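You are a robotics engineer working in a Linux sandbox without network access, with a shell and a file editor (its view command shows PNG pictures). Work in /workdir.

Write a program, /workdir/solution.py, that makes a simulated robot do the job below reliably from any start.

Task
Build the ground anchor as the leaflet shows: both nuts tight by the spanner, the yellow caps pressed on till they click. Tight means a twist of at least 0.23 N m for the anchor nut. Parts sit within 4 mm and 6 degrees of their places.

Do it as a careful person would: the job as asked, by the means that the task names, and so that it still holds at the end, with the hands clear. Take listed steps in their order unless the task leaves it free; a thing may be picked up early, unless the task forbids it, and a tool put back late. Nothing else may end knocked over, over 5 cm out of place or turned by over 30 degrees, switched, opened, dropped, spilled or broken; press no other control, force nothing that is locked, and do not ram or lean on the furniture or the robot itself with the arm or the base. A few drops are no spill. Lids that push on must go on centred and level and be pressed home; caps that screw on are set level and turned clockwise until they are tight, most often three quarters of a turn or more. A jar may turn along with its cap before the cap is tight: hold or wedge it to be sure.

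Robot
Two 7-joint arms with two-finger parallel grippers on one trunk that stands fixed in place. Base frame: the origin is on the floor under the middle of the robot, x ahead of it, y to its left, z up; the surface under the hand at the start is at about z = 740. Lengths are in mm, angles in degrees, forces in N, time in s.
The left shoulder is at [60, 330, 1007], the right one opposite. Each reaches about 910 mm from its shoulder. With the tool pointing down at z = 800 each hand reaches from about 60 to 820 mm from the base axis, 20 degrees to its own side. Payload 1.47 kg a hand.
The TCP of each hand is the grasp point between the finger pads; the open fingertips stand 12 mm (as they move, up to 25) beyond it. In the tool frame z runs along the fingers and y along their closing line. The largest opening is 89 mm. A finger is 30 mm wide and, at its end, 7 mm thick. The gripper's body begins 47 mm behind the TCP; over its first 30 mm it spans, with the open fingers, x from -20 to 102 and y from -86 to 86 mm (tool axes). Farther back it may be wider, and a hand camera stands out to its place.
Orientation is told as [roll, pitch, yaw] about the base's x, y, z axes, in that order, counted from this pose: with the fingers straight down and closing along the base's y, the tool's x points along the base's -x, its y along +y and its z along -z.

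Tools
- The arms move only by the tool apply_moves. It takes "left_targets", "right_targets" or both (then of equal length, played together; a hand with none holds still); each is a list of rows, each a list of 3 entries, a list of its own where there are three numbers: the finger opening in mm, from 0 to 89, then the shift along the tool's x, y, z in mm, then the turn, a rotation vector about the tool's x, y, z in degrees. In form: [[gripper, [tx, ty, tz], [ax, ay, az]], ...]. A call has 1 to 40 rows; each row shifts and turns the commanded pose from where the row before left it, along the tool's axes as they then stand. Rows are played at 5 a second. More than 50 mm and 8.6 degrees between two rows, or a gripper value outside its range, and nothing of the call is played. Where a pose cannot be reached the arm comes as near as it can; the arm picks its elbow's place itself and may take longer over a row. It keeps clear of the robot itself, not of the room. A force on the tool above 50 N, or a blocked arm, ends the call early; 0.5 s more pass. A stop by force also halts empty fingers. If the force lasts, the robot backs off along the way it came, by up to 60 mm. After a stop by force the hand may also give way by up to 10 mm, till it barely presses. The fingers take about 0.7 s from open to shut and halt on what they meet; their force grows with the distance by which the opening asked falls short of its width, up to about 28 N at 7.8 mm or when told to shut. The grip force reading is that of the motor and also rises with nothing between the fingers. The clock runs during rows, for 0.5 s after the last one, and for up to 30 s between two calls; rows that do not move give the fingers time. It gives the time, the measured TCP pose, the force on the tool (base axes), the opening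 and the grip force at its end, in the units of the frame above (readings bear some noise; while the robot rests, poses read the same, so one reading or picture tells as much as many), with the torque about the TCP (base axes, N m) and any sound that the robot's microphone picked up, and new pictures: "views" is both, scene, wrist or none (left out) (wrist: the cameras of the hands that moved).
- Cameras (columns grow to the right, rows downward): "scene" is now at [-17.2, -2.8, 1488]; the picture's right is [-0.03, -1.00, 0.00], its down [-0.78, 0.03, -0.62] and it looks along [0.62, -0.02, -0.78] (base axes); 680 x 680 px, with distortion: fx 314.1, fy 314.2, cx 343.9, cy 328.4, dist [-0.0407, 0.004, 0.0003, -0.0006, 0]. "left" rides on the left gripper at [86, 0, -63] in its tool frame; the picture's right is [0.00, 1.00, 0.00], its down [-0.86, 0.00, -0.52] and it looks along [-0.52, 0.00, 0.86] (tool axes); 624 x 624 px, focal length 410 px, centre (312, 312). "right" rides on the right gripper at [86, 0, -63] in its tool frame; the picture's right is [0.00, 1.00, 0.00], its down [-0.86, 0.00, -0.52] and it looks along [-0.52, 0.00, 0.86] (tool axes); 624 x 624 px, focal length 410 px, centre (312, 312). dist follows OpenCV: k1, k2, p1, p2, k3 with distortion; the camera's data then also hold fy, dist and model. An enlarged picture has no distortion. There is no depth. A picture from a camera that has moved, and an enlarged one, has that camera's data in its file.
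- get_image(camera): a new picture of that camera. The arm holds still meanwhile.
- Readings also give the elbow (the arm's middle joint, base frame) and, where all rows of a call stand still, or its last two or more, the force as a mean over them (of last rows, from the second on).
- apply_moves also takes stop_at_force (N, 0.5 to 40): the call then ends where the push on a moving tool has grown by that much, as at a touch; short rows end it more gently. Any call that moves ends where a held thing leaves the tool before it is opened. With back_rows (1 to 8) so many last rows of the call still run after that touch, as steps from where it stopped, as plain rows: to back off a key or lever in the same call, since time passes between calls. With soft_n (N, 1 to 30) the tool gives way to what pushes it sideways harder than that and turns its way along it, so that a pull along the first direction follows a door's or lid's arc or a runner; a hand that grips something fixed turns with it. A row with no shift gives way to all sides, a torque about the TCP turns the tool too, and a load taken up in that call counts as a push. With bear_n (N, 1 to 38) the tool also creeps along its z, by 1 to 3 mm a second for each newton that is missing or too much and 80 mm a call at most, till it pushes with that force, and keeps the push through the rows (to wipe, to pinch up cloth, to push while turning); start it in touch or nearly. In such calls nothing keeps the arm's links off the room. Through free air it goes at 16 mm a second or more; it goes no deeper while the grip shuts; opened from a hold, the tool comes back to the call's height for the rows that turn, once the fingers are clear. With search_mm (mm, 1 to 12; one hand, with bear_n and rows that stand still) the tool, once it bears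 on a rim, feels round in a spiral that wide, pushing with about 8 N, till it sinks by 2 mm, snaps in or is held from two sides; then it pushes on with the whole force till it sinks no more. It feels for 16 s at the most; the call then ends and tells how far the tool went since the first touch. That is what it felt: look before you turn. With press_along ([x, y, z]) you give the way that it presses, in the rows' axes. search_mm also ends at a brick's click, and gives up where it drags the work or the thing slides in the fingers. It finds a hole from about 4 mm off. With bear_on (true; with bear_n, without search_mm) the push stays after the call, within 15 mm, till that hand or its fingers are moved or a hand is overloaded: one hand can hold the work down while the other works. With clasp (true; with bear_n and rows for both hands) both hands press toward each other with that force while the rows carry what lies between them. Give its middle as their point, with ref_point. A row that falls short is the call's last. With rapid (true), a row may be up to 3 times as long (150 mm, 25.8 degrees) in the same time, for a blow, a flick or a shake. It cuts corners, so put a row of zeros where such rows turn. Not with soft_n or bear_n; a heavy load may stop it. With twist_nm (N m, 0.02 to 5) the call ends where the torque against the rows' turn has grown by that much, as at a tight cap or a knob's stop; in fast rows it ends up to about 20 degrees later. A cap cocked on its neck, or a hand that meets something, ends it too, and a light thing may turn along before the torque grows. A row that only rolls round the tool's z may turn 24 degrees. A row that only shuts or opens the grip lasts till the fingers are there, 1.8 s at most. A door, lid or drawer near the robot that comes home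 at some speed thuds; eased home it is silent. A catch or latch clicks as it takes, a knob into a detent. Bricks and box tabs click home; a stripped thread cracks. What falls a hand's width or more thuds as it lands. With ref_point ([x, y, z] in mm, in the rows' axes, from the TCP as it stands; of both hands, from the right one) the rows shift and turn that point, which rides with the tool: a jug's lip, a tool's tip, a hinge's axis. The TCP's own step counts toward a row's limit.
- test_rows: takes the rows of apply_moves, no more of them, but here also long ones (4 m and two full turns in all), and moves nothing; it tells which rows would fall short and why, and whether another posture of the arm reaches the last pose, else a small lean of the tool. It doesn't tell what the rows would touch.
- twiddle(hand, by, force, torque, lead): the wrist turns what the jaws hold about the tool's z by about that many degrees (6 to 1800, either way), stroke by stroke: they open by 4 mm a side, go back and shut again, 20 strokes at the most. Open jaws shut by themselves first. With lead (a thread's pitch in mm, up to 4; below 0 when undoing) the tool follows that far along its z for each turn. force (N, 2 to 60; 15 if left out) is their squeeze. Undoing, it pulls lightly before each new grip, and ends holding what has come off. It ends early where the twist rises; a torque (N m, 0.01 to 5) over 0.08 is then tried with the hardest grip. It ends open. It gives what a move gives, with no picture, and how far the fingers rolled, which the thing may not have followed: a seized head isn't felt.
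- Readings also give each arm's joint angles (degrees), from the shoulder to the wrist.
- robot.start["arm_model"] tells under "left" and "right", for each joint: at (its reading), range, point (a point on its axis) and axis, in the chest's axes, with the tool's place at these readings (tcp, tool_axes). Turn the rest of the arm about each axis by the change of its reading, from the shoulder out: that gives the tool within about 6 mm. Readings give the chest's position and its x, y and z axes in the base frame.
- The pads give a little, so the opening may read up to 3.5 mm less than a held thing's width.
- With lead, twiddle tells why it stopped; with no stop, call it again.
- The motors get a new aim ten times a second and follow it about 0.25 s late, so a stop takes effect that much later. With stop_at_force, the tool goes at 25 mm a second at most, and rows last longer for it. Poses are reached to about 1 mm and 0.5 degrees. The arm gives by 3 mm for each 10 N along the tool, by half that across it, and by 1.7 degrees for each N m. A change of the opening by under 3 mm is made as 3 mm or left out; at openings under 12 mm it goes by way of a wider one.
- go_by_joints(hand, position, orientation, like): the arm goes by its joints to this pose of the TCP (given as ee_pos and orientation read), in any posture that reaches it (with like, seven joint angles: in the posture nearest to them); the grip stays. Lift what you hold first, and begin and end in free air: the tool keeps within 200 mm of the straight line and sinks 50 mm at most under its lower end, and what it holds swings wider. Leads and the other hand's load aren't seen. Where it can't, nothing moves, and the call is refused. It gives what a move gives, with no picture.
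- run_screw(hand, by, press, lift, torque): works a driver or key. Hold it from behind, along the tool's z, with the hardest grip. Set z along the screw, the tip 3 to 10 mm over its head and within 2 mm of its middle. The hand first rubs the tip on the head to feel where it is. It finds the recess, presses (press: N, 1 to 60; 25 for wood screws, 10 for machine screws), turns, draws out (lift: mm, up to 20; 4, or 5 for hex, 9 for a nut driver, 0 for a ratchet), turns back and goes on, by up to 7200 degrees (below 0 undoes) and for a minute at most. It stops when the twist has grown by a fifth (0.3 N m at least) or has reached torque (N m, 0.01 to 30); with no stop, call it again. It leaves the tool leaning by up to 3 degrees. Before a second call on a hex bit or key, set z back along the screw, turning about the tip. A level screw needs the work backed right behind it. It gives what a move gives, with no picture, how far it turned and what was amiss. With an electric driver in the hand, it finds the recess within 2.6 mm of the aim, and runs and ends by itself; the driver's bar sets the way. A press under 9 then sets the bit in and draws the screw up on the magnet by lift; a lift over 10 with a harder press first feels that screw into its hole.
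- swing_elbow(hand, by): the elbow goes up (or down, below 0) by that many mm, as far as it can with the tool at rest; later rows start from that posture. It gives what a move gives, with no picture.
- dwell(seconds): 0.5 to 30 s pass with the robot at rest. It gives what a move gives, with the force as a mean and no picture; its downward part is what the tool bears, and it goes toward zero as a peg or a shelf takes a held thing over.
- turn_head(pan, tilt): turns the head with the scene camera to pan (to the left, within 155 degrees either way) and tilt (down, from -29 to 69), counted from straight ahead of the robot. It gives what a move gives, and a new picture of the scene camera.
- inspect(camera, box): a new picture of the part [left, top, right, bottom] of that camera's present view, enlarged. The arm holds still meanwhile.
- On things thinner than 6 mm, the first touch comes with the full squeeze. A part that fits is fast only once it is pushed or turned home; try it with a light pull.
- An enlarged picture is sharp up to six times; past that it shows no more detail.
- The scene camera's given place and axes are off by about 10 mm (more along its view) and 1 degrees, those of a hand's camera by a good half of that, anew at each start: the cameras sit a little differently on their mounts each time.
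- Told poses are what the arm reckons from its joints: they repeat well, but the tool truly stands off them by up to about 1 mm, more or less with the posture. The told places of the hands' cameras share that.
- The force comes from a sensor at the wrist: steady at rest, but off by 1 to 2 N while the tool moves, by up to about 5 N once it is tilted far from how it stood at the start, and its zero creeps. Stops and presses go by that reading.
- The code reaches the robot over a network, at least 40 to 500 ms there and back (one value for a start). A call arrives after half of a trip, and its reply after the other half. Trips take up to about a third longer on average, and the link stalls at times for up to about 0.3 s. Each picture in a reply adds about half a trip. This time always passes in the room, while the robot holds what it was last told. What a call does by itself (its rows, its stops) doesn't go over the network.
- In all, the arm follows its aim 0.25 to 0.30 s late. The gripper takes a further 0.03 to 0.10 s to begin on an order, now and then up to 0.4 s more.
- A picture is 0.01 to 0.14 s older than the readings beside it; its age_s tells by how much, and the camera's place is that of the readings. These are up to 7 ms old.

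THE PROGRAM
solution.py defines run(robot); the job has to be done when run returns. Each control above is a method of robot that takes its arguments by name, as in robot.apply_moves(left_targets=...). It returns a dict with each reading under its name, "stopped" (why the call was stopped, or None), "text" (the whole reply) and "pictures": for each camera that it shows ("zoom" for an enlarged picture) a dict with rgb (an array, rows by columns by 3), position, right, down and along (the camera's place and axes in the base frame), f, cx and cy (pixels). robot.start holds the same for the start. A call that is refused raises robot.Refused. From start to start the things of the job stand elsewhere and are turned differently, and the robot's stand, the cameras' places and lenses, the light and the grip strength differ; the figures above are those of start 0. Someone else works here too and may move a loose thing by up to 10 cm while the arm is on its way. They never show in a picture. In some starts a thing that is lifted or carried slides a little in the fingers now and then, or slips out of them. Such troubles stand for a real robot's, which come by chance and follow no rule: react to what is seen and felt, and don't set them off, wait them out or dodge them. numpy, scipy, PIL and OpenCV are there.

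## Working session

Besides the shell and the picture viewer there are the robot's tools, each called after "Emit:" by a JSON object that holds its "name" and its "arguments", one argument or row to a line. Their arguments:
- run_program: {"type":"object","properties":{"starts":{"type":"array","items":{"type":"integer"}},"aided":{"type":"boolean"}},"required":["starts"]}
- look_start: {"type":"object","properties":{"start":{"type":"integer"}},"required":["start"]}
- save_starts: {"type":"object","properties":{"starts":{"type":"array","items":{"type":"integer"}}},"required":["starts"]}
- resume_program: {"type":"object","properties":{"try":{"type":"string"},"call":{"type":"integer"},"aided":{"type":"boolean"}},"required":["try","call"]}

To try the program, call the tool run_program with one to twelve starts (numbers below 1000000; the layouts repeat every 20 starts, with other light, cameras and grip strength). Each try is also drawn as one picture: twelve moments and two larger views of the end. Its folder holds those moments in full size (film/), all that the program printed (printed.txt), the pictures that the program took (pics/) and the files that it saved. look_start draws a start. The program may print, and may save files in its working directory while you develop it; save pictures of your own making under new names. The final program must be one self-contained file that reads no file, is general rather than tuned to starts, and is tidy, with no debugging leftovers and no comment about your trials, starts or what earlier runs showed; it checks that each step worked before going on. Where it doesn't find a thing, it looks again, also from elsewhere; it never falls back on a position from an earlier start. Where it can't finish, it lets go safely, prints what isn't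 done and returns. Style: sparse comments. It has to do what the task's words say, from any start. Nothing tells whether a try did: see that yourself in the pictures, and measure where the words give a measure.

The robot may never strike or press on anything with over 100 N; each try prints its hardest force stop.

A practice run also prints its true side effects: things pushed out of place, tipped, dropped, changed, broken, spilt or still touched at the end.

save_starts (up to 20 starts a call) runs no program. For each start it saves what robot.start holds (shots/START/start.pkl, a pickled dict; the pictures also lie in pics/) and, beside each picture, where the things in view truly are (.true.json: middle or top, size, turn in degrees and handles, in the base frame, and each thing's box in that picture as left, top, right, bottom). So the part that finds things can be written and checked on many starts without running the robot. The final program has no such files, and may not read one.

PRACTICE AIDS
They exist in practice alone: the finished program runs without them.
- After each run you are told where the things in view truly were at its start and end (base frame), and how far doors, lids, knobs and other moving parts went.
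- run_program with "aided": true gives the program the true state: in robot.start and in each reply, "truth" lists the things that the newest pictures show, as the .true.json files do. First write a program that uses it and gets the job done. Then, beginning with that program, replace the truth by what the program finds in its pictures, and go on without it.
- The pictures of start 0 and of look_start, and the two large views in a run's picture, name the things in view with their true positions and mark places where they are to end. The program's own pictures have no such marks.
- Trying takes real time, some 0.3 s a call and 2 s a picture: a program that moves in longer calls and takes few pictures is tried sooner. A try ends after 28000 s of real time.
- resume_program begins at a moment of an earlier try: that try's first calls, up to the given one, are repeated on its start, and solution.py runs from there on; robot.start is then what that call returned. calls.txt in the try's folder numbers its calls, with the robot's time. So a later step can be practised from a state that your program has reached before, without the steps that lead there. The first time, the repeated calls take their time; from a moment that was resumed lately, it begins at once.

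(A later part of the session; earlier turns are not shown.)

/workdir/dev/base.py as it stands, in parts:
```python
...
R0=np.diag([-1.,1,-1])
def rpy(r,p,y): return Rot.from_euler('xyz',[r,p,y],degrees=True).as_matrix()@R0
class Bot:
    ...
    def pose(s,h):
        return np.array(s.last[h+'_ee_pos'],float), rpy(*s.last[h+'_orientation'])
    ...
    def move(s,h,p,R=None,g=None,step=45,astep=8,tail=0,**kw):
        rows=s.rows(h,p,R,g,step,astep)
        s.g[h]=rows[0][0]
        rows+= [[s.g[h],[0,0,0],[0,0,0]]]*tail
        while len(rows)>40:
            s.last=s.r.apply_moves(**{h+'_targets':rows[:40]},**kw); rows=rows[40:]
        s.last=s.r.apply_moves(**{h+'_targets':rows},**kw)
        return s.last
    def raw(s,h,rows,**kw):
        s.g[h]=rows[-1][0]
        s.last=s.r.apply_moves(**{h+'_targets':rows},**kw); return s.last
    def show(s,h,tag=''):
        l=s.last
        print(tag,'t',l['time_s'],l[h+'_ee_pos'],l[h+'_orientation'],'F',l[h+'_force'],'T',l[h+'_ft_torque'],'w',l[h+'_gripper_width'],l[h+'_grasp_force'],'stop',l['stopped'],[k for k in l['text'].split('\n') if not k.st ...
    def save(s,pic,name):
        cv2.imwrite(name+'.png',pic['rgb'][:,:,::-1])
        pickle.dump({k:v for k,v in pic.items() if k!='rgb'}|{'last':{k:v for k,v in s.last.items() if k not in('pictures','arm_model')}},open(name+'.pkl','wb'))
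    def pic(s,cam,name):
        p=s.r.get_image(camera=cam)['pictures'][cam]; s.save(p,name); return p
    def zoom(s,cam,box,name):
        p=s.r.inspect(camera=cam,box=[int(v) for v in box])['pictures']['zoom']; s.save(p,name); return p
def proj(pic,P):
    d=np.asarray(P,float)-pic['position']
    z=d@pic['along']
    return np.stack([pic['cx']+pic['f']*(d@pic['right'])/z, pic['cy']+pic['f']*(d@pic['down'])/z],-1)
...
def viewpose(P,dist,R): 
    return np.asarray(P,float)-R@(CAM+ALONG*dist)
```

```bash
cd /workdir/runs/002_start2; ls . pics film; cat calls.txt | head; python3 -c "
from PIL import Image
import glob
for f in glob.glob('*.png'): print(f,Image.open(f).size)
"
```

```text
.:
calls.txt
cap.pkl
cap.png
capz.pkl
capz.png
clamp.pkl
clamp.png
clampz.pkl
clampz.png
film
film.png
leaf.pkl
leaf.png
leafL.pkl
leafL.png
leafR.pkl
leafR.png
leafhand.pkl
leafhand.png
nut.pkl
nut.png
nutz.pkl
nutz.png
pics
printed.txt
ring.pkl
ring.png
ringz.pkl
ringz.png
scene.pkl
scene.png
slab.pkl
slab.png
slabz.pkl
slabz.png
solution.py
spanner.pkl
spanner.png
spannerz.pkl
spannerz.png
washer.pkl
washer.png
washerz.pkl
washerz.png

film:
00_0s.png
01_4s.png
02_4s.png
03_10s.png
04_10s.png
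05_16s.png
06_16s.png
07_23s.png
08_23s.png
09_29s.png
10_29s.png
11_30s.png

pics:
000_left.json
000_left.png
000_right.json
000_right.png
000_scene.json
000_scene.png
003_scene.json
003_scene.png
004_zoom.json
004_zoom.png
006_left.json
006_left.png
007_zoom.json
007_zoom.png
008_zoom.json
008_zoom.png
011_left.json
011_left.png
012_zoom.json
012_zoom.png
014_left.json
014_left.png
015_zoom.json
015_zoom.png
017_left.json
017_left.png
019_zoom.json
019_zoom.png
021_left.json
021_left.png
022_zoom.json
022_zoom.png
026_right.json
026_right.png
027_zoom.json
027_zoom.png
029_right.json
029_right.png
030_zoom.json
030_zoom.png
033_right.json
033_right.png
034_zoom.json
034_zoom.png
1 2.1 s apply_moves
2 3.9 s apply_moves
3 4.2 s get_image
4 4.6 s inspect
5 7.6 s apply_moves
6 7.9 s get_image
7 8.3 s inspect
8 8.7 s inspect
9 10.5 s apply_moves
10 10.8 s get_image
washer.png (624, 624)
cap.png (624, 624)
leaf.png (680, 680)
spanner.png (624, 624)
clampz.png (624, 624)
leafL.png (624, 624)
scene.png (680, 680)
ringz.png (624, 624)
spannerz.png (624, 624)
clamp.png (624, 624)
slabz.png (624, 624)
nutz.png (624, 624)
nut.png (624, 624)
leafhand.png (624, 624)
washerz.png (624, 624)
capz.png (624, 624)
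ring.png (624, 624)
leafR.png (624, 624)
film.png (1280, 1000)
slab.png (624, 624)
```

```bash
cd /workdir; cat > dev/mont.py <<'EOF'
import sys
from PIL import Image
out=sys.argv[1]; cols=int(sys.argv[2]); sz=int(sys.argv[3]); fs=sys.argv[4:]
rows=(len(fs)+cols-1)//cols
W=Image.new('RGB',(cols*sz,rows*sz))
for i,f in enumerate(fs):
    rot=f.endswith(':r'); f=f[:-2] if rot else f
    im=Image.open(f).convert('RGB')
    if rot: im=im.rotate(180)
    s=sz/max(im.size)
    im=im.resize((int(im.size[0]*s),int(im.size[1]*s)),Image.LANCZOS)
    W.paste(im,((i%cols)*sz,(i//cols)*sz))
W.save(out)
EOF
cd runs/002_start2; python3 ../../dev/mont.py /workdir/pics/a.png 2 680 leaf.png leafhand.png:r leafR.png:r leafL.png:r;  python3 ../../dev/mont.py /workdir/pics/b.png 3 624 slab.png slabz.png ringz.png clampz.png spannerz.png washerz.png nutz.png capz.png washer.png
```

```text
(no output)
```

View /workdir/pics/a.png

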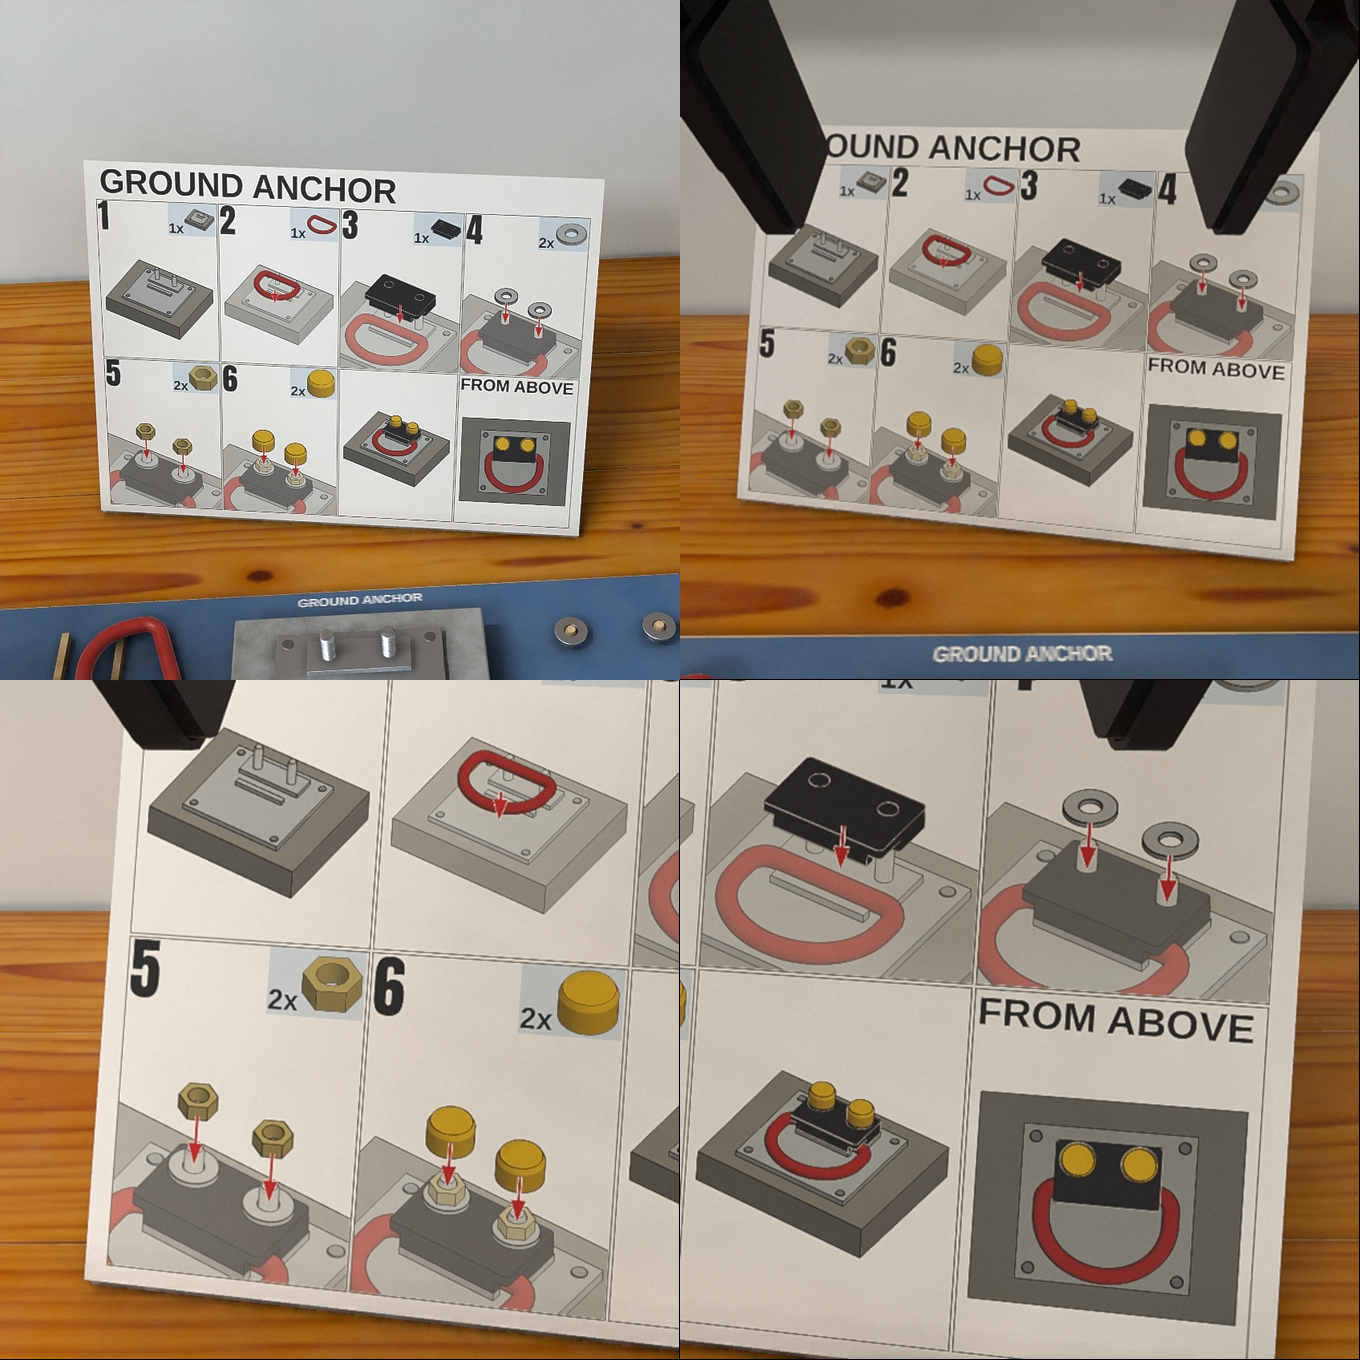

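View /workdir/pics/b.png

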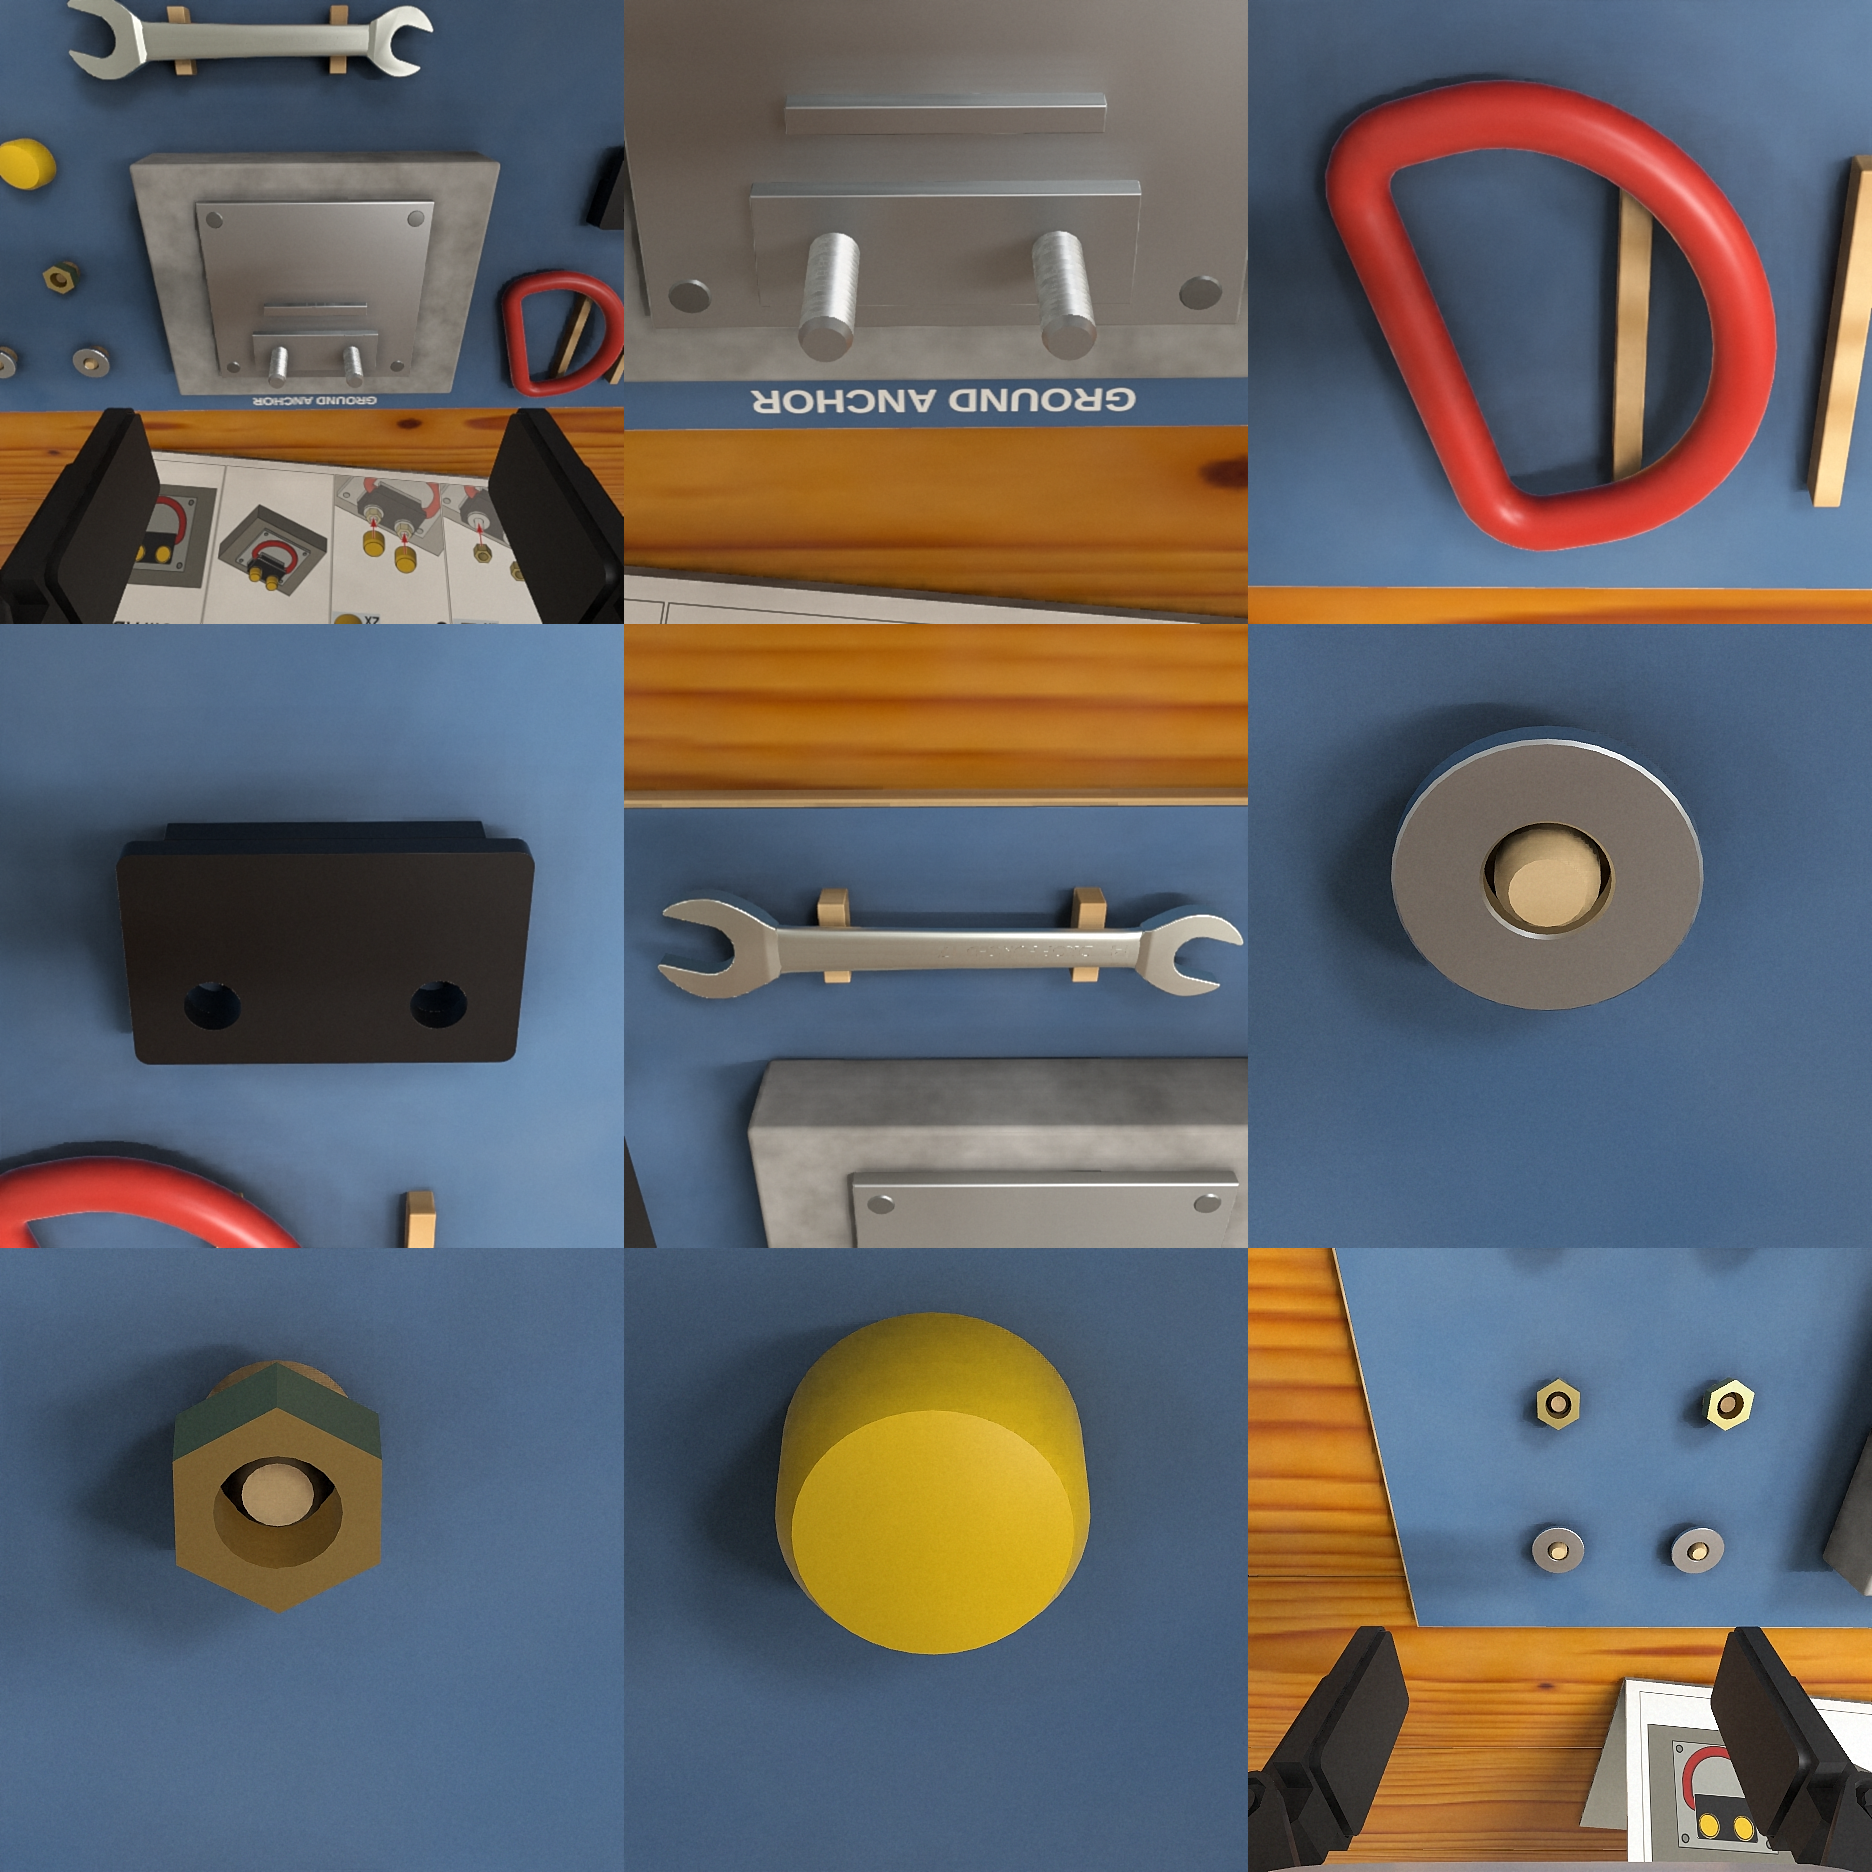

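```bash
cd /workdir; cat dev/base.py > solution.py; cat >> solution.py <<'EOF'
def run(robot):
    b=Bot(robot)
    T={}
    for t in robot.start['truth']: T.setdefault(t['name'],[]).append(t)
    S=np.array(T['anchor slab'][0]['centre'])+[10,0,5]
    for h,sg in (('left',1),('right',-1)):
        o='right' if h=='left' else 'left'
        b.move(o,[330,-sg*420,1050],rpy(0,0,0))
        k=0
        for (r,p,y,d) in [(0,0,0,230),(0,20,0,230),(0,-15,0,230),(20,0,0,230),(-20,0,0,230),(0,0,-35*sg,230),(0,0,45*sg,230),(0,0,90*sg,230),(0,10,135*sg,230),(0,15,180*sg,230),(0,0,90*sg,180),(0,0,0,180),(0,0,0,320)]:
            R=rpy(r,p,y)
            b.move(h,viewpose(S,d,R),R,tail=2); b.show(h)
            b.pic(h,f'{h}{k:02d}f')
            w=410*95/d
            b.zoom(h,[312-w,312-w,312+w,312+w],f'{h}{k:02d}z'); k+=1
        R=rpy(0,0,0)
        b.move(h,[300,sg*200,900],R)
        for g in (89,70,50,35,26,17,8,0):
            b.move(h,b.pose(h)[0],R,g=g,tail=4); b.show(h)
            b.pic(h,f'{h}g{g}')
        b.move(h,[330,sg*420,1050],R,g=89)
    b.r.turn_head(pan=0,tilt=40)
    for g in (89,70,50,35,26,17,8,0):
        b.move('left',[400,0,1000],rpy(0,0,0),g=g,tail=4); b.show('left')
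        p=b.pic('scene','s')
        c=proj(p,[400,0,1000])
        b.zoom('scene',[c[0]-57,c[1]-57,c[0]+57,c[1]+57],f'sg{g}')
EOF
```

```text
(no output)
```

Emit:
{"name": "run_program", "arguments": {
  "starts": [2],
  "aided": true
}}

```text
start 2: the program ran to its end; ended at 162 s after 141 calls; force stops 0; side effects: none; picture: runs/003_start2/film.png
truly, at the start (base frame, mm): anchor ring middle [457.0, 196.0, 763.0], turned -162.0 degrees; ring clamp middle [355.0, 230.0, 758.0], turned -90.0 degrees; thick washer middle [480.0, -145.0, 760.0], turned -90.0 degrees; thick washer middle [480.0, -215.0, 760.0], turned -90.0 degrees; anchor nut middle [410.0, -145.0, 761.0], turned -90.0 degrees; nut cap middle [340.0, -145.0, 759.0], turned -90.0 degrees; anchor nut middle [410.0, -215.0, 761.0], turned -90.0 degrees; nut cap middle [340.0, -215.0, 759.0], turned -90.0 degrees; anchor slab middle [412.0, 20.0, 789.0], turned -90.0 degrees; ground anchor board middle [390.0, 20.0, 752.0], turned -90.0 degrees; fitting spanner middle [280.0, -11.0, 764.0], turned -90.0 degrees; anchor leaflet middle [712.0, 26.0, 873.0], turned -98.0 degrees
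truly, at the end (base frame, mm): anchor ring middle [457.0, 196.0, 763.0], turned -162.0 degrees; ring clamp middle [355.0, 230.0, 758.0], turned -90.0 degrees; thick washer middle [480.0, -145.0, 760.0], turned -90.0 degrees; thick washer middle [480.0, -215.0, 760.0], turned -90.0 degrees; anchor nut middle [410.0, -145.0, 761.0], turned -90.0 degrees; nut cap middle [340.0, -145.0, 759.0], turned -90.0 degrees; anchor nut middle [410.0, -215.0, 761.0], turned -90.0 degrees; nut cap middle [340.0, -215.0, 759.0], turned -90.0 degrees; anchor slab middle [412.0, 20.0, 789.0], turned -90.0 degrees; ground anchor board middle [390.0, 20.0, 752.0], turned -90.0 degrees; fitting spanner middle [280.0, -11.0, 764.0], turned -90.0 degrees; anchor leaflet middle [712.0, 26.0, 873.0], turned -98.0 degrees
0, -80.0]"]
 t 123.1 [299.5, -200.5, 900.5] [-0.2, -0.3, 0.0] F [0.0, -0.1, -0.1] T [0.02, 0.01, 0.0] w 50.0 0.1 stop None ["right joints allow a turn about the tool's z of: [360.0, -80.0]"]
 t 125.3 [299.5, -200.6, 900.4] [0.4, 0.2, 0.0] F [-0.1, 0.0, -0.4] T [0.0, 0.0, -0.01] w 34.8 0.2 stop None ["right joints allow a turn about the tool's z of: [360.0, -80.0]"]
 t 127.6 [299.4, -200.5, 900.4] [-0.2, -0.3, 0.0] F [0.0, -0.1, 0.0] T [0.02, 0.0, 0.0] w 26.0 0.1 stop None ["right joints allow a turn about the tool's z of: [360.0, -80.0]"]
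 t 129.8 [299.5, -200.5, 900.4] [-0.1, 0.2, 0.0] F [-0.3, -0.1, 0.1] T [0.01, -0.04, -0.01] w 16.7 0.0 stop None ["right joints allow a turn about the tool's z of: [360.0, -80.0]"]
 t 132.1 [299.5, -200.5, 900.4] [-0.1, 0.2, 0.0] F [-0.1, 0.0, 0.1] T [0.02, -0.01, 0.0] w 8.0 0.0 stop None ["right joints allow a turn about the tool's z of: [360.0, -80.0]"]
 t 134.3 [299.4, -200.6, 900.4] [0.3, -0.3, 0.0] F [0.0, -0.1, -0.1] T [0.02, 0.0, -0.01] w 0.0 22.0 stop None ["right joints allow a turn about the tool's z of: [360.0, -80.0]"]
 t 141.8 [400.9, -0.9, 1000.8] [0.1, -0.1, 0.1] F [-0.3, -0.2, 0.7] T [0.04, -0.05, -0.01] w 88.7 0.0 stop None ["left joints allow a turn about the tool's z of: [40.0, -310.0]"]
 t 144.5 [399.7, 0.4, 999.7] [0.1, -0.1, 0.1] F [-0.3, -0.5, 0.3] T [0.07, -0.03, 0.0] w 69.5 0.0 stop None ["left joints allow a turn about the tool's z of: [30.0, -310.0]"]
 t 147.2 [400.8, 0.4, 999.8] [-0.4, -0.1, 0.1] F [-0.3, 0.2, 0.4] T [-0.03, -0.05, -0.01] w 49.6 0.0 stop None ["left joints allow a turn about the tool's z of: [30.0, -310.0]"]
 t 149.9 [399.6, -0.5, 1000.9] [0.1, 0.4, 0.1] F [0.0, -0.1, 0.3] T [0.01, 0.01, 0.0] w 34.8 0.1 stop None ["left joints allow a turn about the tool's z of: [30.0, -310.0]"]
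 t 152.7 [399.9, 0.3, 999.9] [0.0, -0.1, -0.4] F [-0.3, -0.1, 0.3] T [0.03, -0.03, -0.01] w 25.6 0.1 stop None ["left joints allow a turn about the tool's z of: [30.0, -310.0]"]
 t 155.4 [399.9, 0.3, 1000.0] [0.0, -0.1, 0.1] F [-0.2, -0.2, 0.5] T [0.04, -0.02, -0.02] w 16.7 0.1 stop None ["left joints allow a turn about the tool's z of: [40.0, -310.0]"]
 t 158.1 [400.0, -0.7, 1000.2] [0.0, -0.1, 0.1] F [-0.4, -0.1, 0.3] T [0.03, -0.06, -0.01] w 7.6 0.1 stop None ["left joints allow a turn about the tool's z of: [30.0, -310.0]"]
 t 160.7 [400.2, 0.5, 1000.1] [0.0, -0.1, 0.1] F [-0.2, -0.4, 0.1] T [0.07, -0.03, -0.01] w 0.0 22.0 stop None ["left joints allow a turn about the tool's z of: [30.0, -310.0]"]
```

```bash
cd /workdir/runs/003_start2; cat > /tmp/a.py <<'EOF'
import sys; sys.path.insert(0,'/workdir/dev')
from base import *
import glob
np.set_printoptions(precision=2,suppress=True,linewidth=200)
for h in('left','right'):
  for f in sorted(glob.glob(h+'*f.pkl'))+[f'{h}g{g}.pkl' for g in (89,70,50,35,26,17,8,0)]:
    p=pickle.load(open(f,'rb')); l=p['last']
    P=np.array(l[h+'_ee_pos']); R=rpy(*l[h+'_orientation'])
    C=np.stack([p['right'],p['down'],p['along']],1)
    M=R.T@C
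    print(f,P,l[h+'_orientation'],'cam in tool',R.T@(p['position']-P),Rot.from_matrix(M).as_euler('xyz',degrees=True),l[h+'_joint angles'],p['position'])
EOF
python3 /tmp/a.py; python3 ../../dev/mont.py /workdir/pics/a.png 4 400 leftg89.png leftg50.png leftg26.png leftg0.png sg89.png sg50.png sg26.png sg0.png
```

```text
left00f.pkl [388.8  19.6 927.4] [-0.1, 0.0, 0.2] cam in tool [ 85.5    0.59 -63.2 ] [-31.18   0.04  90.04] [58.0, -0.9, -14.6, 124.7, -0.3, 56.0, -136.3] [303.3  20.  990.6]
left01f.pkl [436.6  20.  931.7] [0.0, 20.1, -0.3] cam in tool [ 85.49   0.19 -63.38] [-31.18  -0.01  90.01] [48.9, 19.1, -17.1, 97.8, 16.1, 81.8, -153.3] [ 378.1   20.5 1020.6]
left02f.pkl [355.5  20.4 914. ] [0.3, -15.2, 0.1] cam in tool [ 85.03   0.2  -63.1 ] [-31.09   0.    90.  ] [59.1, -10.0, -8.1, 139.8, -20.0, 42.4, -114.9] [256.9  20.1 952.6]
left03f.pkl [389.6 -26.  920. ] [19.9, 0.1, -0.2] cam in tool [ 85.33   0.24 -63.24] [-31.11   0.05  90.04] [62.7, 18.1, -11.3, 100.9, -9.0, 77.3, -125.5] [304.3 -47.  979.7]
left04f.pkl [388.4  65.5 920.2] [-20.1, 0.0, 0.1] cam in tool [ 85.26   0.14 -63.2 ] [-31.12   0.01  90.05] [53.8, -13.4, -21.0, 142.5, 18.8, 40.3, -160.4] [303.1  87.2 979.5]
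left05f.pkl [395.3  38.9 927.9] [0.0, -0.1, -35.0] cam in tool [ 85.52   0.59 -63.05] [-31.1   -0.03  89.97] [56.8, -2.4, -15.7, 126.4, -0.8, 55.9, -173.4] [325.5  88.5 990.8]
left06f.pkl [398.4  -3.3 927. ] [0.2, 0.1, 44.9] cam in tool [ 85.46  -0.7  -63.55] [-31.18   0.03  89.99] [56.4, 3.6, -12.1, 119.5, 1.0, 57.2, -91.2] [338.6 -64.2 990.7]
left07f.pkl [421.8 -13.  928.6] [0.0, -0.1, 89.8] cam in tool [ 85.99  -1.   -63.05] [-31.2    0.05  90.03] [56.2, 7.9, -13.2, 114.1, 2.0, 58.3, -48.2] [422.5 -99.1 991.5]
left08f.pkl [428.2  13.3 931.3] [0.0, 10.1, 135.1] cam in tool [ 86.69  -1.   -63.28] [-31.15  -0.    90.04] [54.9, -1.4, -14.4, 127.6, 0.6, 43.7, -4.9] [ 481.5  -38.4 1008.8]
left09f.pkl [419.6  20.1 932.5] [0.2, 15.0, 179.9] cam in tool [ 87.16  -0.2  -62.57] [-31.16  -0.01  90.01] [53.2, -3.8, -8.8, 130.6, -15.9, 43.2, 55.0] [ 487.6   20.4 1015.5]
left10f.pkl [421.8  12.8 884.3] [-0.1, 0.0, 90.3] cam in tool [ 86.01  -0.96 -63.1 ] [-31.17   0.01  90.01] [49.0, 7.9, -7.9, 121.9, 1.3, 50.3, -49.4] [423.1 -73.2 947.4]
left11f.pkl [415.1  19.9 885.1] [0.0, 0.1, 0.1] cam in tool [ 85.21  -0.05 -63.15] [-31.14   0.05  89.99] [41.7, 6.2, -0.6, 123.8, 0.2, 50.1, -138.9] [330.   19.7 948.4]
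left12f.pkl [ 342.2   20.6 1005.5] [0.0, 0.1, 0.1] cam in tool [ 85.41  -0.05 -63.25] [-31.11   0.03  89.98] [48.7, -10.9, -1.0, 122.3, -0.1, 68.8, -132.1] [ 256.9   20.4 1068.9]
leftg89.pkl [300.7 199.7 900. ] [0.0, 0.0, 0.0] cam in tool [ 85.2   0.1 -63.2] [-31.08   0.04  89.99] [39.5, -36.4, -11.1, 159.9, -7.9, 56.3, -145.0] [215.5 199.8 963.2]
leftg70.pkl [300.7 199.6 900. ] [0.5, 0.0, 0.0] cam in tool [ 85.     0.05 -63.  ] [-31.12   0.07  90.  ] [39.5, -36.1, -10.7, 159.7, -8.1, 56.5, -144.6] [215.7 199.1 963. ]
leftg50.pkl [300.7 199.7 899.9] [0.0, 0.0, 0.0] cam in tool [ 85.1  -0.2 -63.3] [-31.1    0.05  89.99] [39.5, -36.4, -11.1, 159.9, -7.9, 56.3, -145.0] [215.6 199.5 963.2]
leftg35.pkl [300.7 199.7 899.9] [0.0, 0.0, 0.0] cam in tool [ 85.1  -0.2 -63.3] [-31.1    0.05  89.99] [39.5, -36.4, -11.1, 159.9, -7.9, 56.3, -145.0] [215.6 199.5 963.2]
leftg26.pkl [300.7 199.7 900. ] [0.0, 0.0, 0.0] cam in tool [ 85.1  -0.2 -63.2] [-31.1    0.05  89.99] [39.5, -36.4, -11.1, 159.9, -7.9, 56.3, -145.0] [215.6 199.5 963.2]
leftg17.pkl [300.7 199.7 899.9] [0.0, 0.0, 0.0] cam in tool [ 85.1  -0.2 -63.3] [-31.1    0.05  89.99] [39.5, -36.4, -11.1, 159.9, -7.9, 56.3, -145.0] [215.6 199.5 963.2]
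leftg8.pkl [300.7 199.7 899.9] [0.0, 0.0, 0.0] cam in tool [ 85.1  -0.2 -63.3] [-31.11   0.05  89.99] [39.5, -36.4, -11.1, 159.9, -7.9, 56.3, -145.0] [215.6 199.5 963.2]
leftg0.pkl [300.7 199.7 899.9] [0.0, 0.0, 0.0] cam in tool [ 85.1  -0.2 -63.3] [-31.1    0.05  89.99] [39.5, -36.4, -11.1, 159.9, -7.9, 56.3, -145.0] [215.6 199.5 963.2]
right00f.pkl [390.9  19.7 927.6] [0.0, -0.2, 0.0] cam in tool [ 86.58  -0.2  -62.6 ] [-31.17  -0.01  89.98] [89.6, 6.2, -44.2, 118.3, 4.9, 57.2, -137.1] [304.1  19.5 989.9]
right01f.pkl [437.2  20.  932. ] [0.0, 19.9, -0.2] cam in tool [ 86.6   -0.11 -62.66] [-31.12   0.02  90.01] [70.9, 29.0, -42.7, 90.5, 28.7, 87.0, -157.4] [ 377.1   20.1 1020.4]
right02f.pkl [354.8  20.  915. ] [0.3, -15.0, -0.2] cam in tool [ 86.63  -0.82 -62.66] [-31.13  -0.03  89.98] [98.0, -5.7, -43.2, 133.3, -23.3, 44.1, -109.4] [254.9  19.2 953.1]
right03f.pkl [389.3 -25.9 919.5] [19.9, 0.1, -0.1] cam in tool [ 86.67  -0.17 -62.54] [-31.16  -0.03  89.98] [104.7, -20.1, -66.1, 138.8, -4.5, 37.1, -138.7] [302.7 -47.2 978.4]
right04f.pkl [388.4  66.1 920. ] [-19.9, -0.2, 0.3] cam in tool [ 86.59  -0.45 -62.8 ] [-31.12   0.03  90.04] [100.1, 37.3, -58.8, 91.8, 16.9, 81.9, -141.4] [301.5  86.6 978.9]
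right05f.pkl [395.7   1.2 927.7] [-0.1, 0.2, 35.0] cam in tool [ 86.66   0.23 -62.8 ] [-31.13  -0.03  90.08] [107.2, 6.5, -64.1, 120.1, 6.8, 57.5, -175.5] [324.7 -48.1 990.8]
right06f.pkl [398.1  42.9 927.8] [-0.2, 0.0, -44.9] cam in tool [ 86.2   -0.56 -62.8 ] [-31.11   0.01  90.  ] [110.8, 21.8, -69.9, 112.2, 23.2, 62.2, -104.1] [336.8 103.5 990.6]
right07f.pkl [421.6  53.5 927.9] [-0.1, 0.1, -90.1] cam in tool [ 85.81  -0.06 -62.95] [-31.16   0.02  90.01] [107.8, 33.0, -73.3, 105.6, 34.4, 67.9, -66.9] [421.8 139.2 991. ]
right08f.pkl [428.9  25.9 931.7] [0.1, 10.3, -135.0] cam in tool [ 85.63  -0.1  -62.7 ] [-31.14  -0.01  89.95] [122.9, 36.7, -89.9, 118.9, 46.4, 58.3, -33.1] [ 480.4   77.7 1008.7]
right09f.pkl [419.8  20.7 931.4] [0.1, 14.9, 179.9] cam in tool [ 85.67  -0.01 -62.58] [-31.15   0.01  90.03] [128.4, 53.1, -96.0, 120.5, 51.7, 61.9, 11.4] [ 486.5   20.7 1013.9]
right10f.pkl [421.7  27.3 885.5] [0.3, 0.1, -90.1] cam in tool [ 85.71  -0.32 -62.75] [-31.09   0.01  90.05] [108.2, 32.4, -72.1, 113.8, 35.9, 60.2, -70.3] [421.2 112.9 948.4]
right11f.pkl [414.9  19.6 885.3] [-0.2, 0.1, 0.0] cam in tool [ 86.61  -0.22 -62.65] [-31.18   0.02  90.06] [98.4, 19.4, -57.7, 117.0, 20.1, 54.2, -149.9] [328.4  19.6 948.1]
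right12f.pkl [ 342.7   20.  1005.1] [0.1, 0.3, 0.3] cam in tool [ 86.43  -0.44 -62.55] [-31.17   0.06  89.97] [114.2, -10.4, -59.4, 116.1, -9.2, 69.5, -121.9] [ 256.6   19.  1068.1]
rightg89.pkl [ 299.5 -200.5  900.4] [-0.1, 0.2, 0.0] cam in tool [ 86.32  -0.01 -62.6 ] [-31.1   -0.02  90.01] [80.1, -53.0, -48.3, 157.3, -39.3, 69.7, -117.9] [ 213.4 -200.4  963.3]
rightg70.pkl [ 299.5 -200.5  900.4] [-0.1, 0.2, 0.0] cam in tool [ 86.32  -0.01 -62.6 ] [-31.1   -0.02  90.01] [80.1, -53.0, -48.3, 157.3, -39.3, 69.7, -117.9] [ 213.4 -200.4  963.3]
rightg50.pkl [ 299.5 -200.5  900.5] [-0.2, -0.3, 0.0] cam in tool [ 86.17  -0.42 -62.55] [-31.1    0.06  90.01] [79.9, -53.2, -47.9, 157.6, -39.7, 69.6, -117.6] [ 213.  -200.7  962.6]
rightg35.pkl [ 299.5 -200.6  900.4] [0.4, 0.2, 0.0] cam in tool [ 86.42  -0.16 -62.8 ] [-31.13  -0.01  89.99] [79.8, -53.4, -48.4, 157.5, -39.4, 69.5, -118.1] [ 213.3 -201.2  963.5]
rightg26.pkl [ 299.4 -200.5  900.4] [-0.2, -0.3, 0.0] cam in tool [ 86.37  -0.32 -62.85] [-31.11   0.04  90.01] [79.8, -53.2, -47.9, 157.6, -39.7, 69.5, -117.6] [ 212.7 -200.6  962.8]
rightg17.pkl [ 299.5 -200.5  900.4] [-0.1, 0.2, 0.0] cam in tool [ 86.32  -0.31 -62.7 ] [-31.1   -0.01  90.  ] [80.1, -52.9, -48.2, 157.3, -39.3, 69.7, -117.9] [ 213.4 -200.7  963.4]
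rightg8.pkl [ 299.5 -200.5  900.4] [-0.1, 0.2, 0.0] cam in tool [ 86.32  -0.31 -62.7 ] [-31.1   -0.01  90.  ] [80.1, -52.9, -48.2, 157.3, -39.3, 69.7, -117.9] [ 213.4 -200.7  963.4]
rightg0.pkl [ 299.4 -200.6  900.4] [0.3, -0.3, 0.0] cam in tool [ 86.27  -0.47 -62.76] [-31.14   0.06  90.  ] [79.5, -53.6, -48.0, 157.8, -39.7, 69.3, -117.8] [ 212.8 -201.4  962.7]
```

View /workdir/pics/a.png

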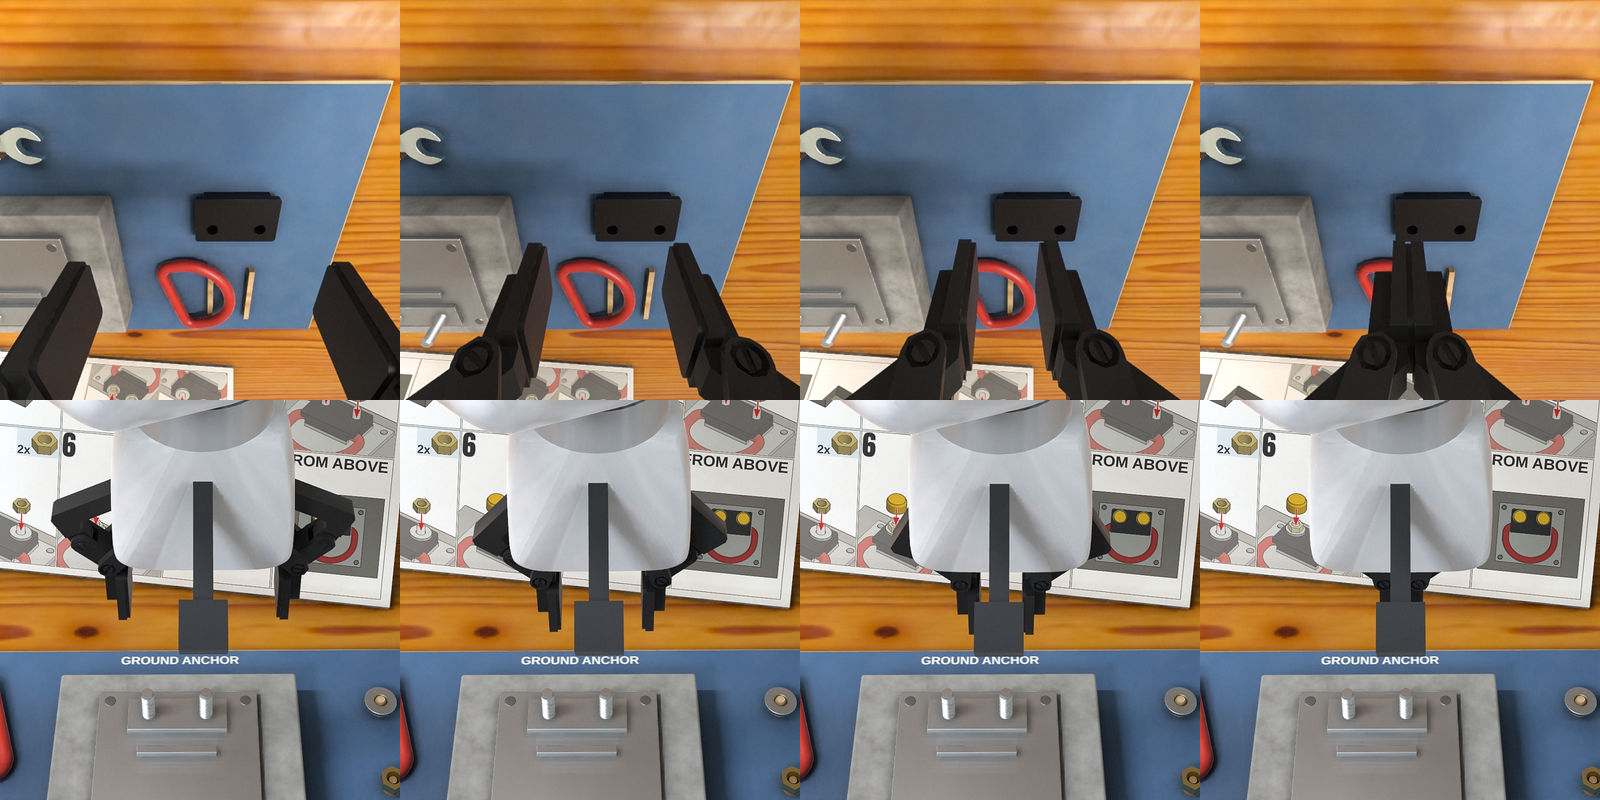

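```bash
cd /workdir; cat dev/base.py > solution.py; cat >> solution.py <<'EOF'
def run(robot):
    b=Bot(robot)
    h='right'
    b.move('left',[330,420,1050],rpy(0,0,0))
    b.move(h,[440,0,900],rpy(0,0,0),tail=2)
    p0,R=b.pose(h); c=np.zeros(3); a=np.zeros(3); o0=np.array(b.last[h+'_orientation'])
    def step(rows,tag='',**kw):
        nonlocal c,a
        b.raw(h,[[89,list(map(float,t)),list(map(float,r))] for t,r in rows],**kw)
        for t,r in rows: c+=R0@np.array(t,float); a+=R0@np.array(r,float)
        print(tag,'cmd',c.round(2),a.round(2),'err',(b.pose(h)[0]-p0-c).round(2),(np.array(b.last[h+'_orientation'])-o0-a).round(2))
    Z=[0,0,0]
    for i in range(8): step([([.2,0,0],Z)],'x.2')
    for i in range(4): step([([0,3.3,0],Z)],'y3.3')
    for i in range(4): step([([1.3,1.3,1.3],Z)],'1.3')
    for i in range(4): step([([-2.3,-2.6,2.2],Z)],'2.3')
    for i in range(3): step([([5.3,5.3,5.3],Z),([-5,-5,-5],Z)],'there-back')
    for i in range(3): step([([5.3,5.3,5.3],Z),(Z,Z),(Z,Z),([-5,-5,-5],Z),(Z,Z),(Z,Z)],'there-wait-back')
    for i in range(3): step([([.3,.3,-5],Z)],'z5+.3')
    for i in range(3): step([([.3,.3,5],Z)]*3,'3x z5+.3')
    for i in range(5): step([(Z,[0,0,.15])],'yaw.15')
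    for i in range(3): step([(Z,[0,0,1.15])],'yaw1.15')
    for i in range(2): step([(Z,[0,0,-2.1])],'yaw-2.1')
    for i in range(3): step([([.3,.3,-5],Z)],'force z5+.3',stop_at_force=10)
    for i in range(3): step([([.3,.3,0],Z)],'force .3',stop_at_force=10)
    for i in range(3): step([([10.3,10.3,-10.3],Z)],'10.3')
    for i in range(3): step([(Z,Z)],'0')
EOF
```

```text
(no output)
```

Emit:
{"name": "run_program", "arguments": {
  "starts": [2]
}}

```text
start 2: the program ran to its end; ended at 65 s after 56 calls; force stops 0; side effects: none; picture: runs/004_start2/film.png
truly, at the start (base frame, mm): anchor ring middle [457.0, 196.0, 763.0], turned -162.0 degrees; ring clamp middle [355.0, 230.0, 758.0], turned -90.0 degrees; thick washer middle [480.0, -145.0, 760.0], turned -90.0 degrees; thick washer middle [480.0, -215.0, 760.0], turned -90.0 degrees; anchor nut middle [410.0, -145.0, 761.0], turned -90.0 degrees; nut cap middle [340.0, -145.0, 759.0], turned -90.0 degrees; anchor nut middle [410.0, -215.0, 761.0], turned -90.0 degrees; nut cap middle [340.0, -215.0, 759.0], turned -90.0 degrees; anchor slab middle [412.0, 20.0, 789.0], turned -90.0 degrees; ground anchor board middle [390.0, 20.0, 752.0], turned -90.0 degrees; fitting spanner middle [280.0, -11.0, 764.0], turned -90.0 degrees; anchor leaflet middle [712.0, 26.0, 873.0], turned -98.0 degrees
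truly, at the end (base frame, mm): anchor ring middle [457.0, 196.0, 763.0], turned -162.0 degrees; ring clamp middle [355.0, 230.0, 758.0], turned -90.0 degrees; thick washer middle [480.0, -145.0, 760.0], turned -90.0 degrees; thick washer middle [480.0, -215.0, 760.0], turned -90.0 degrees; anchor nut middle [410.0, -145.0, 761.0], turned -90.0 degrees; nut cap middle [340.0, -145.0, 759.0], turned -90.0 degrees; anchor nut middle [410.0, -215.0, 761.0], turned -90.0 degrees; nut cap middle [340.0, -215.0, 759.0], turned -90.0 degrees; anchor slab middle [412.0, 20.0, 789.0], turned -90.0 degrees; ground anchor board middle [390.0, 20.0, 752.0], turned -90.0 degrees; fitting spanner middle [280.0, -11.0, 764.0], turned -90.0 degrees; anchor leaflet middle [712.0, 26.0, 873.0], turned -98.0 degrees
. 0. 0.] err [-0.1 -0.1  0.1] [0. 0. 0.]
there-wait-back cmd [  0.9   9.5 -15.5] [0. 0. 0.] err [-0.2  0.1  0.3] [0. 0. 0.]
there-wait-back cmd [  0.6   9.8 -15.8] [0. 0. 0.] err [-0.1 -0.  -0.2] [0. 0. 0.]
z5+.3 cmd [  0.3  10.1 -10.8] [0. 0. 0.] err [ 0.1 -0.1 -0. ] [0. 0. 0.]
z5+.3 cmd [ 0.  10.4 -5.8] [0. 0. 0.] err [0.4 0.3 0.5] [0. 0. 0.]
z5+.3 cmd [-0.3 10.7 -0.8] [0. 0. 0.] err [-0.5 -0.2  0.2] [0. 0. 0.]
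3x z5+.3 cmd [ -1.2  11.6 -15.8] [0. 0. 0.] err [-0.3 -0.6 -0.6] [-0.1  0.1  0. ]
3x z5+.3 cmd [ -2.1  12.5 -30.8] [0. 0. 0.] err [ 0.2  0.2 -0. ] [-0.1  0.   0. ]
3x z5+.3 cmd [ -3.   13.4 -45.8] [0. 0. 0.] err [-0.3 -0.1 -0.1] [-0.1  0.   0. ]
yaw.15 cmd [ -3.   13.4 -45.8] [ 0.    0.   -0.15] err [-0.4 -0.   0.2] [ 0.    0.   -0.35]
yaw.15 cmd [ -3.   13.4 -45.8] [ 0.   0.  -0.3] err [-0.4 -0.   0.1] [ 0.   0.  -0.2]
yaw.15 cmd [ -3.   13.4 -45.8] [ 0.    0.   -0.45] err [-0.4 -0.   0.1] [ 0.    0.   -0.05]
yaw.15 cmd [ -3.   13.4 -45.8] [ 0.   0.  -0.6] err [-0.4 -0.   0.1] [0.  0.  0.1]
yaw.15 cmd [ -3.   13.4 -45.8] [ 0.    0.   -0.75] err [-0.4 -0.   0.1] [ 0.    0.   -0.25]
yaw1.15 cmd [ -3.   13.4 -45.8] [ 0.   0.  -1.9] err [-0.4 -0.   0.1] [ 0.   0.  -0.1]
yaw1.15 cmd [ -3.   13.4 -45.8] [ 0.    0.   -3.05] err [-0.4 -0.   0.1] [-0.1   0.   -0.15]
yaw1.15 cmd [ -3.   13.4 -45.8] [ 0.   0.  -4.2] err [-0.4 -0.1 -0. ] [-0.1  0.  -0. ]
yaw-2.1 cmd [ -3.   13.4 -45.8] [ 0.   0.  -2.1] err [-0.4 -0.1 -0.1] [-0.1  0.  -0.1]
yaw-2.1 cmd [ -3.   13.4 -45.8] [0. 0. 0.] err [-0.7  0.1 -0.1] [ 0.   0.1 -0.2]
force z5+.3 cmd [ -3.3  13.7 -40.8] [0. 0. 0.] err [0.5 0.5 0.5] [-0.1  0.  -0.2]
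force z5+.3 cmd [ -3.6  14.  -35.8] [0. 0. 0.] err [ 0.3 -0.   0.6] [ 0.   0.  -0.2]
force z5+.3 cmd [ -3.9  14.3 -30.8] [0. 0. 0.] err [ 0.2  0.1 -0.5] [-0.1  0.  -0.2]
force .3 cmd [ -4.2  14.6 -30.8] [0. 0. 0.] err [ 0.1 -0.5 -0.2] [-0.1  0.  -0.2]
force .3 cmd [ -4.5  14.9 -30.8] [0. 0. 0.] err [ 0.6  0.3 -0.2] [-0.1  0.  -0.2]
force .3 cmd [ -4.8  15.2 -30.8] [0. 0. 0.] err [-0.1 -0.1 -0. ] [-0.1  0.  -0.2]
10.3 cmd [-15.1  25.5 -20.5] [0. 0. 0.] err [ 0.1 -0.4  0. ] [ 0.1 -0.1 -0.2]
10.3 cmd [-25.4  35.8 -10.2] [0. 0. 0.] err [-0.2  0.6  0.3] [ 0.1  0.  -0.2]
10.3 cmd [-35.7  46.1   0.1] [0. 0. 0.] err [-0.4 -0.3 -0.1] [ 0.1 -0.1 -0.2]
0 cmd [-35.7  46.1   0.1] [0. 0. 0.] err [-0.3 -0.3 -0.1] [ 0.1 -0.1 -0.2]
0 cmd [-35.7  46.1   0.1] [0. 0. 0.] err [-0.3 -0.3 -0.1] [ 0.1 -0.1 -0.2]
0 cmd [-35.7  46.1   0.1] [0. 0. 0.] err [-0.3 -0.3 -0.1] [ 0.1 -0.1 -0.2]
```

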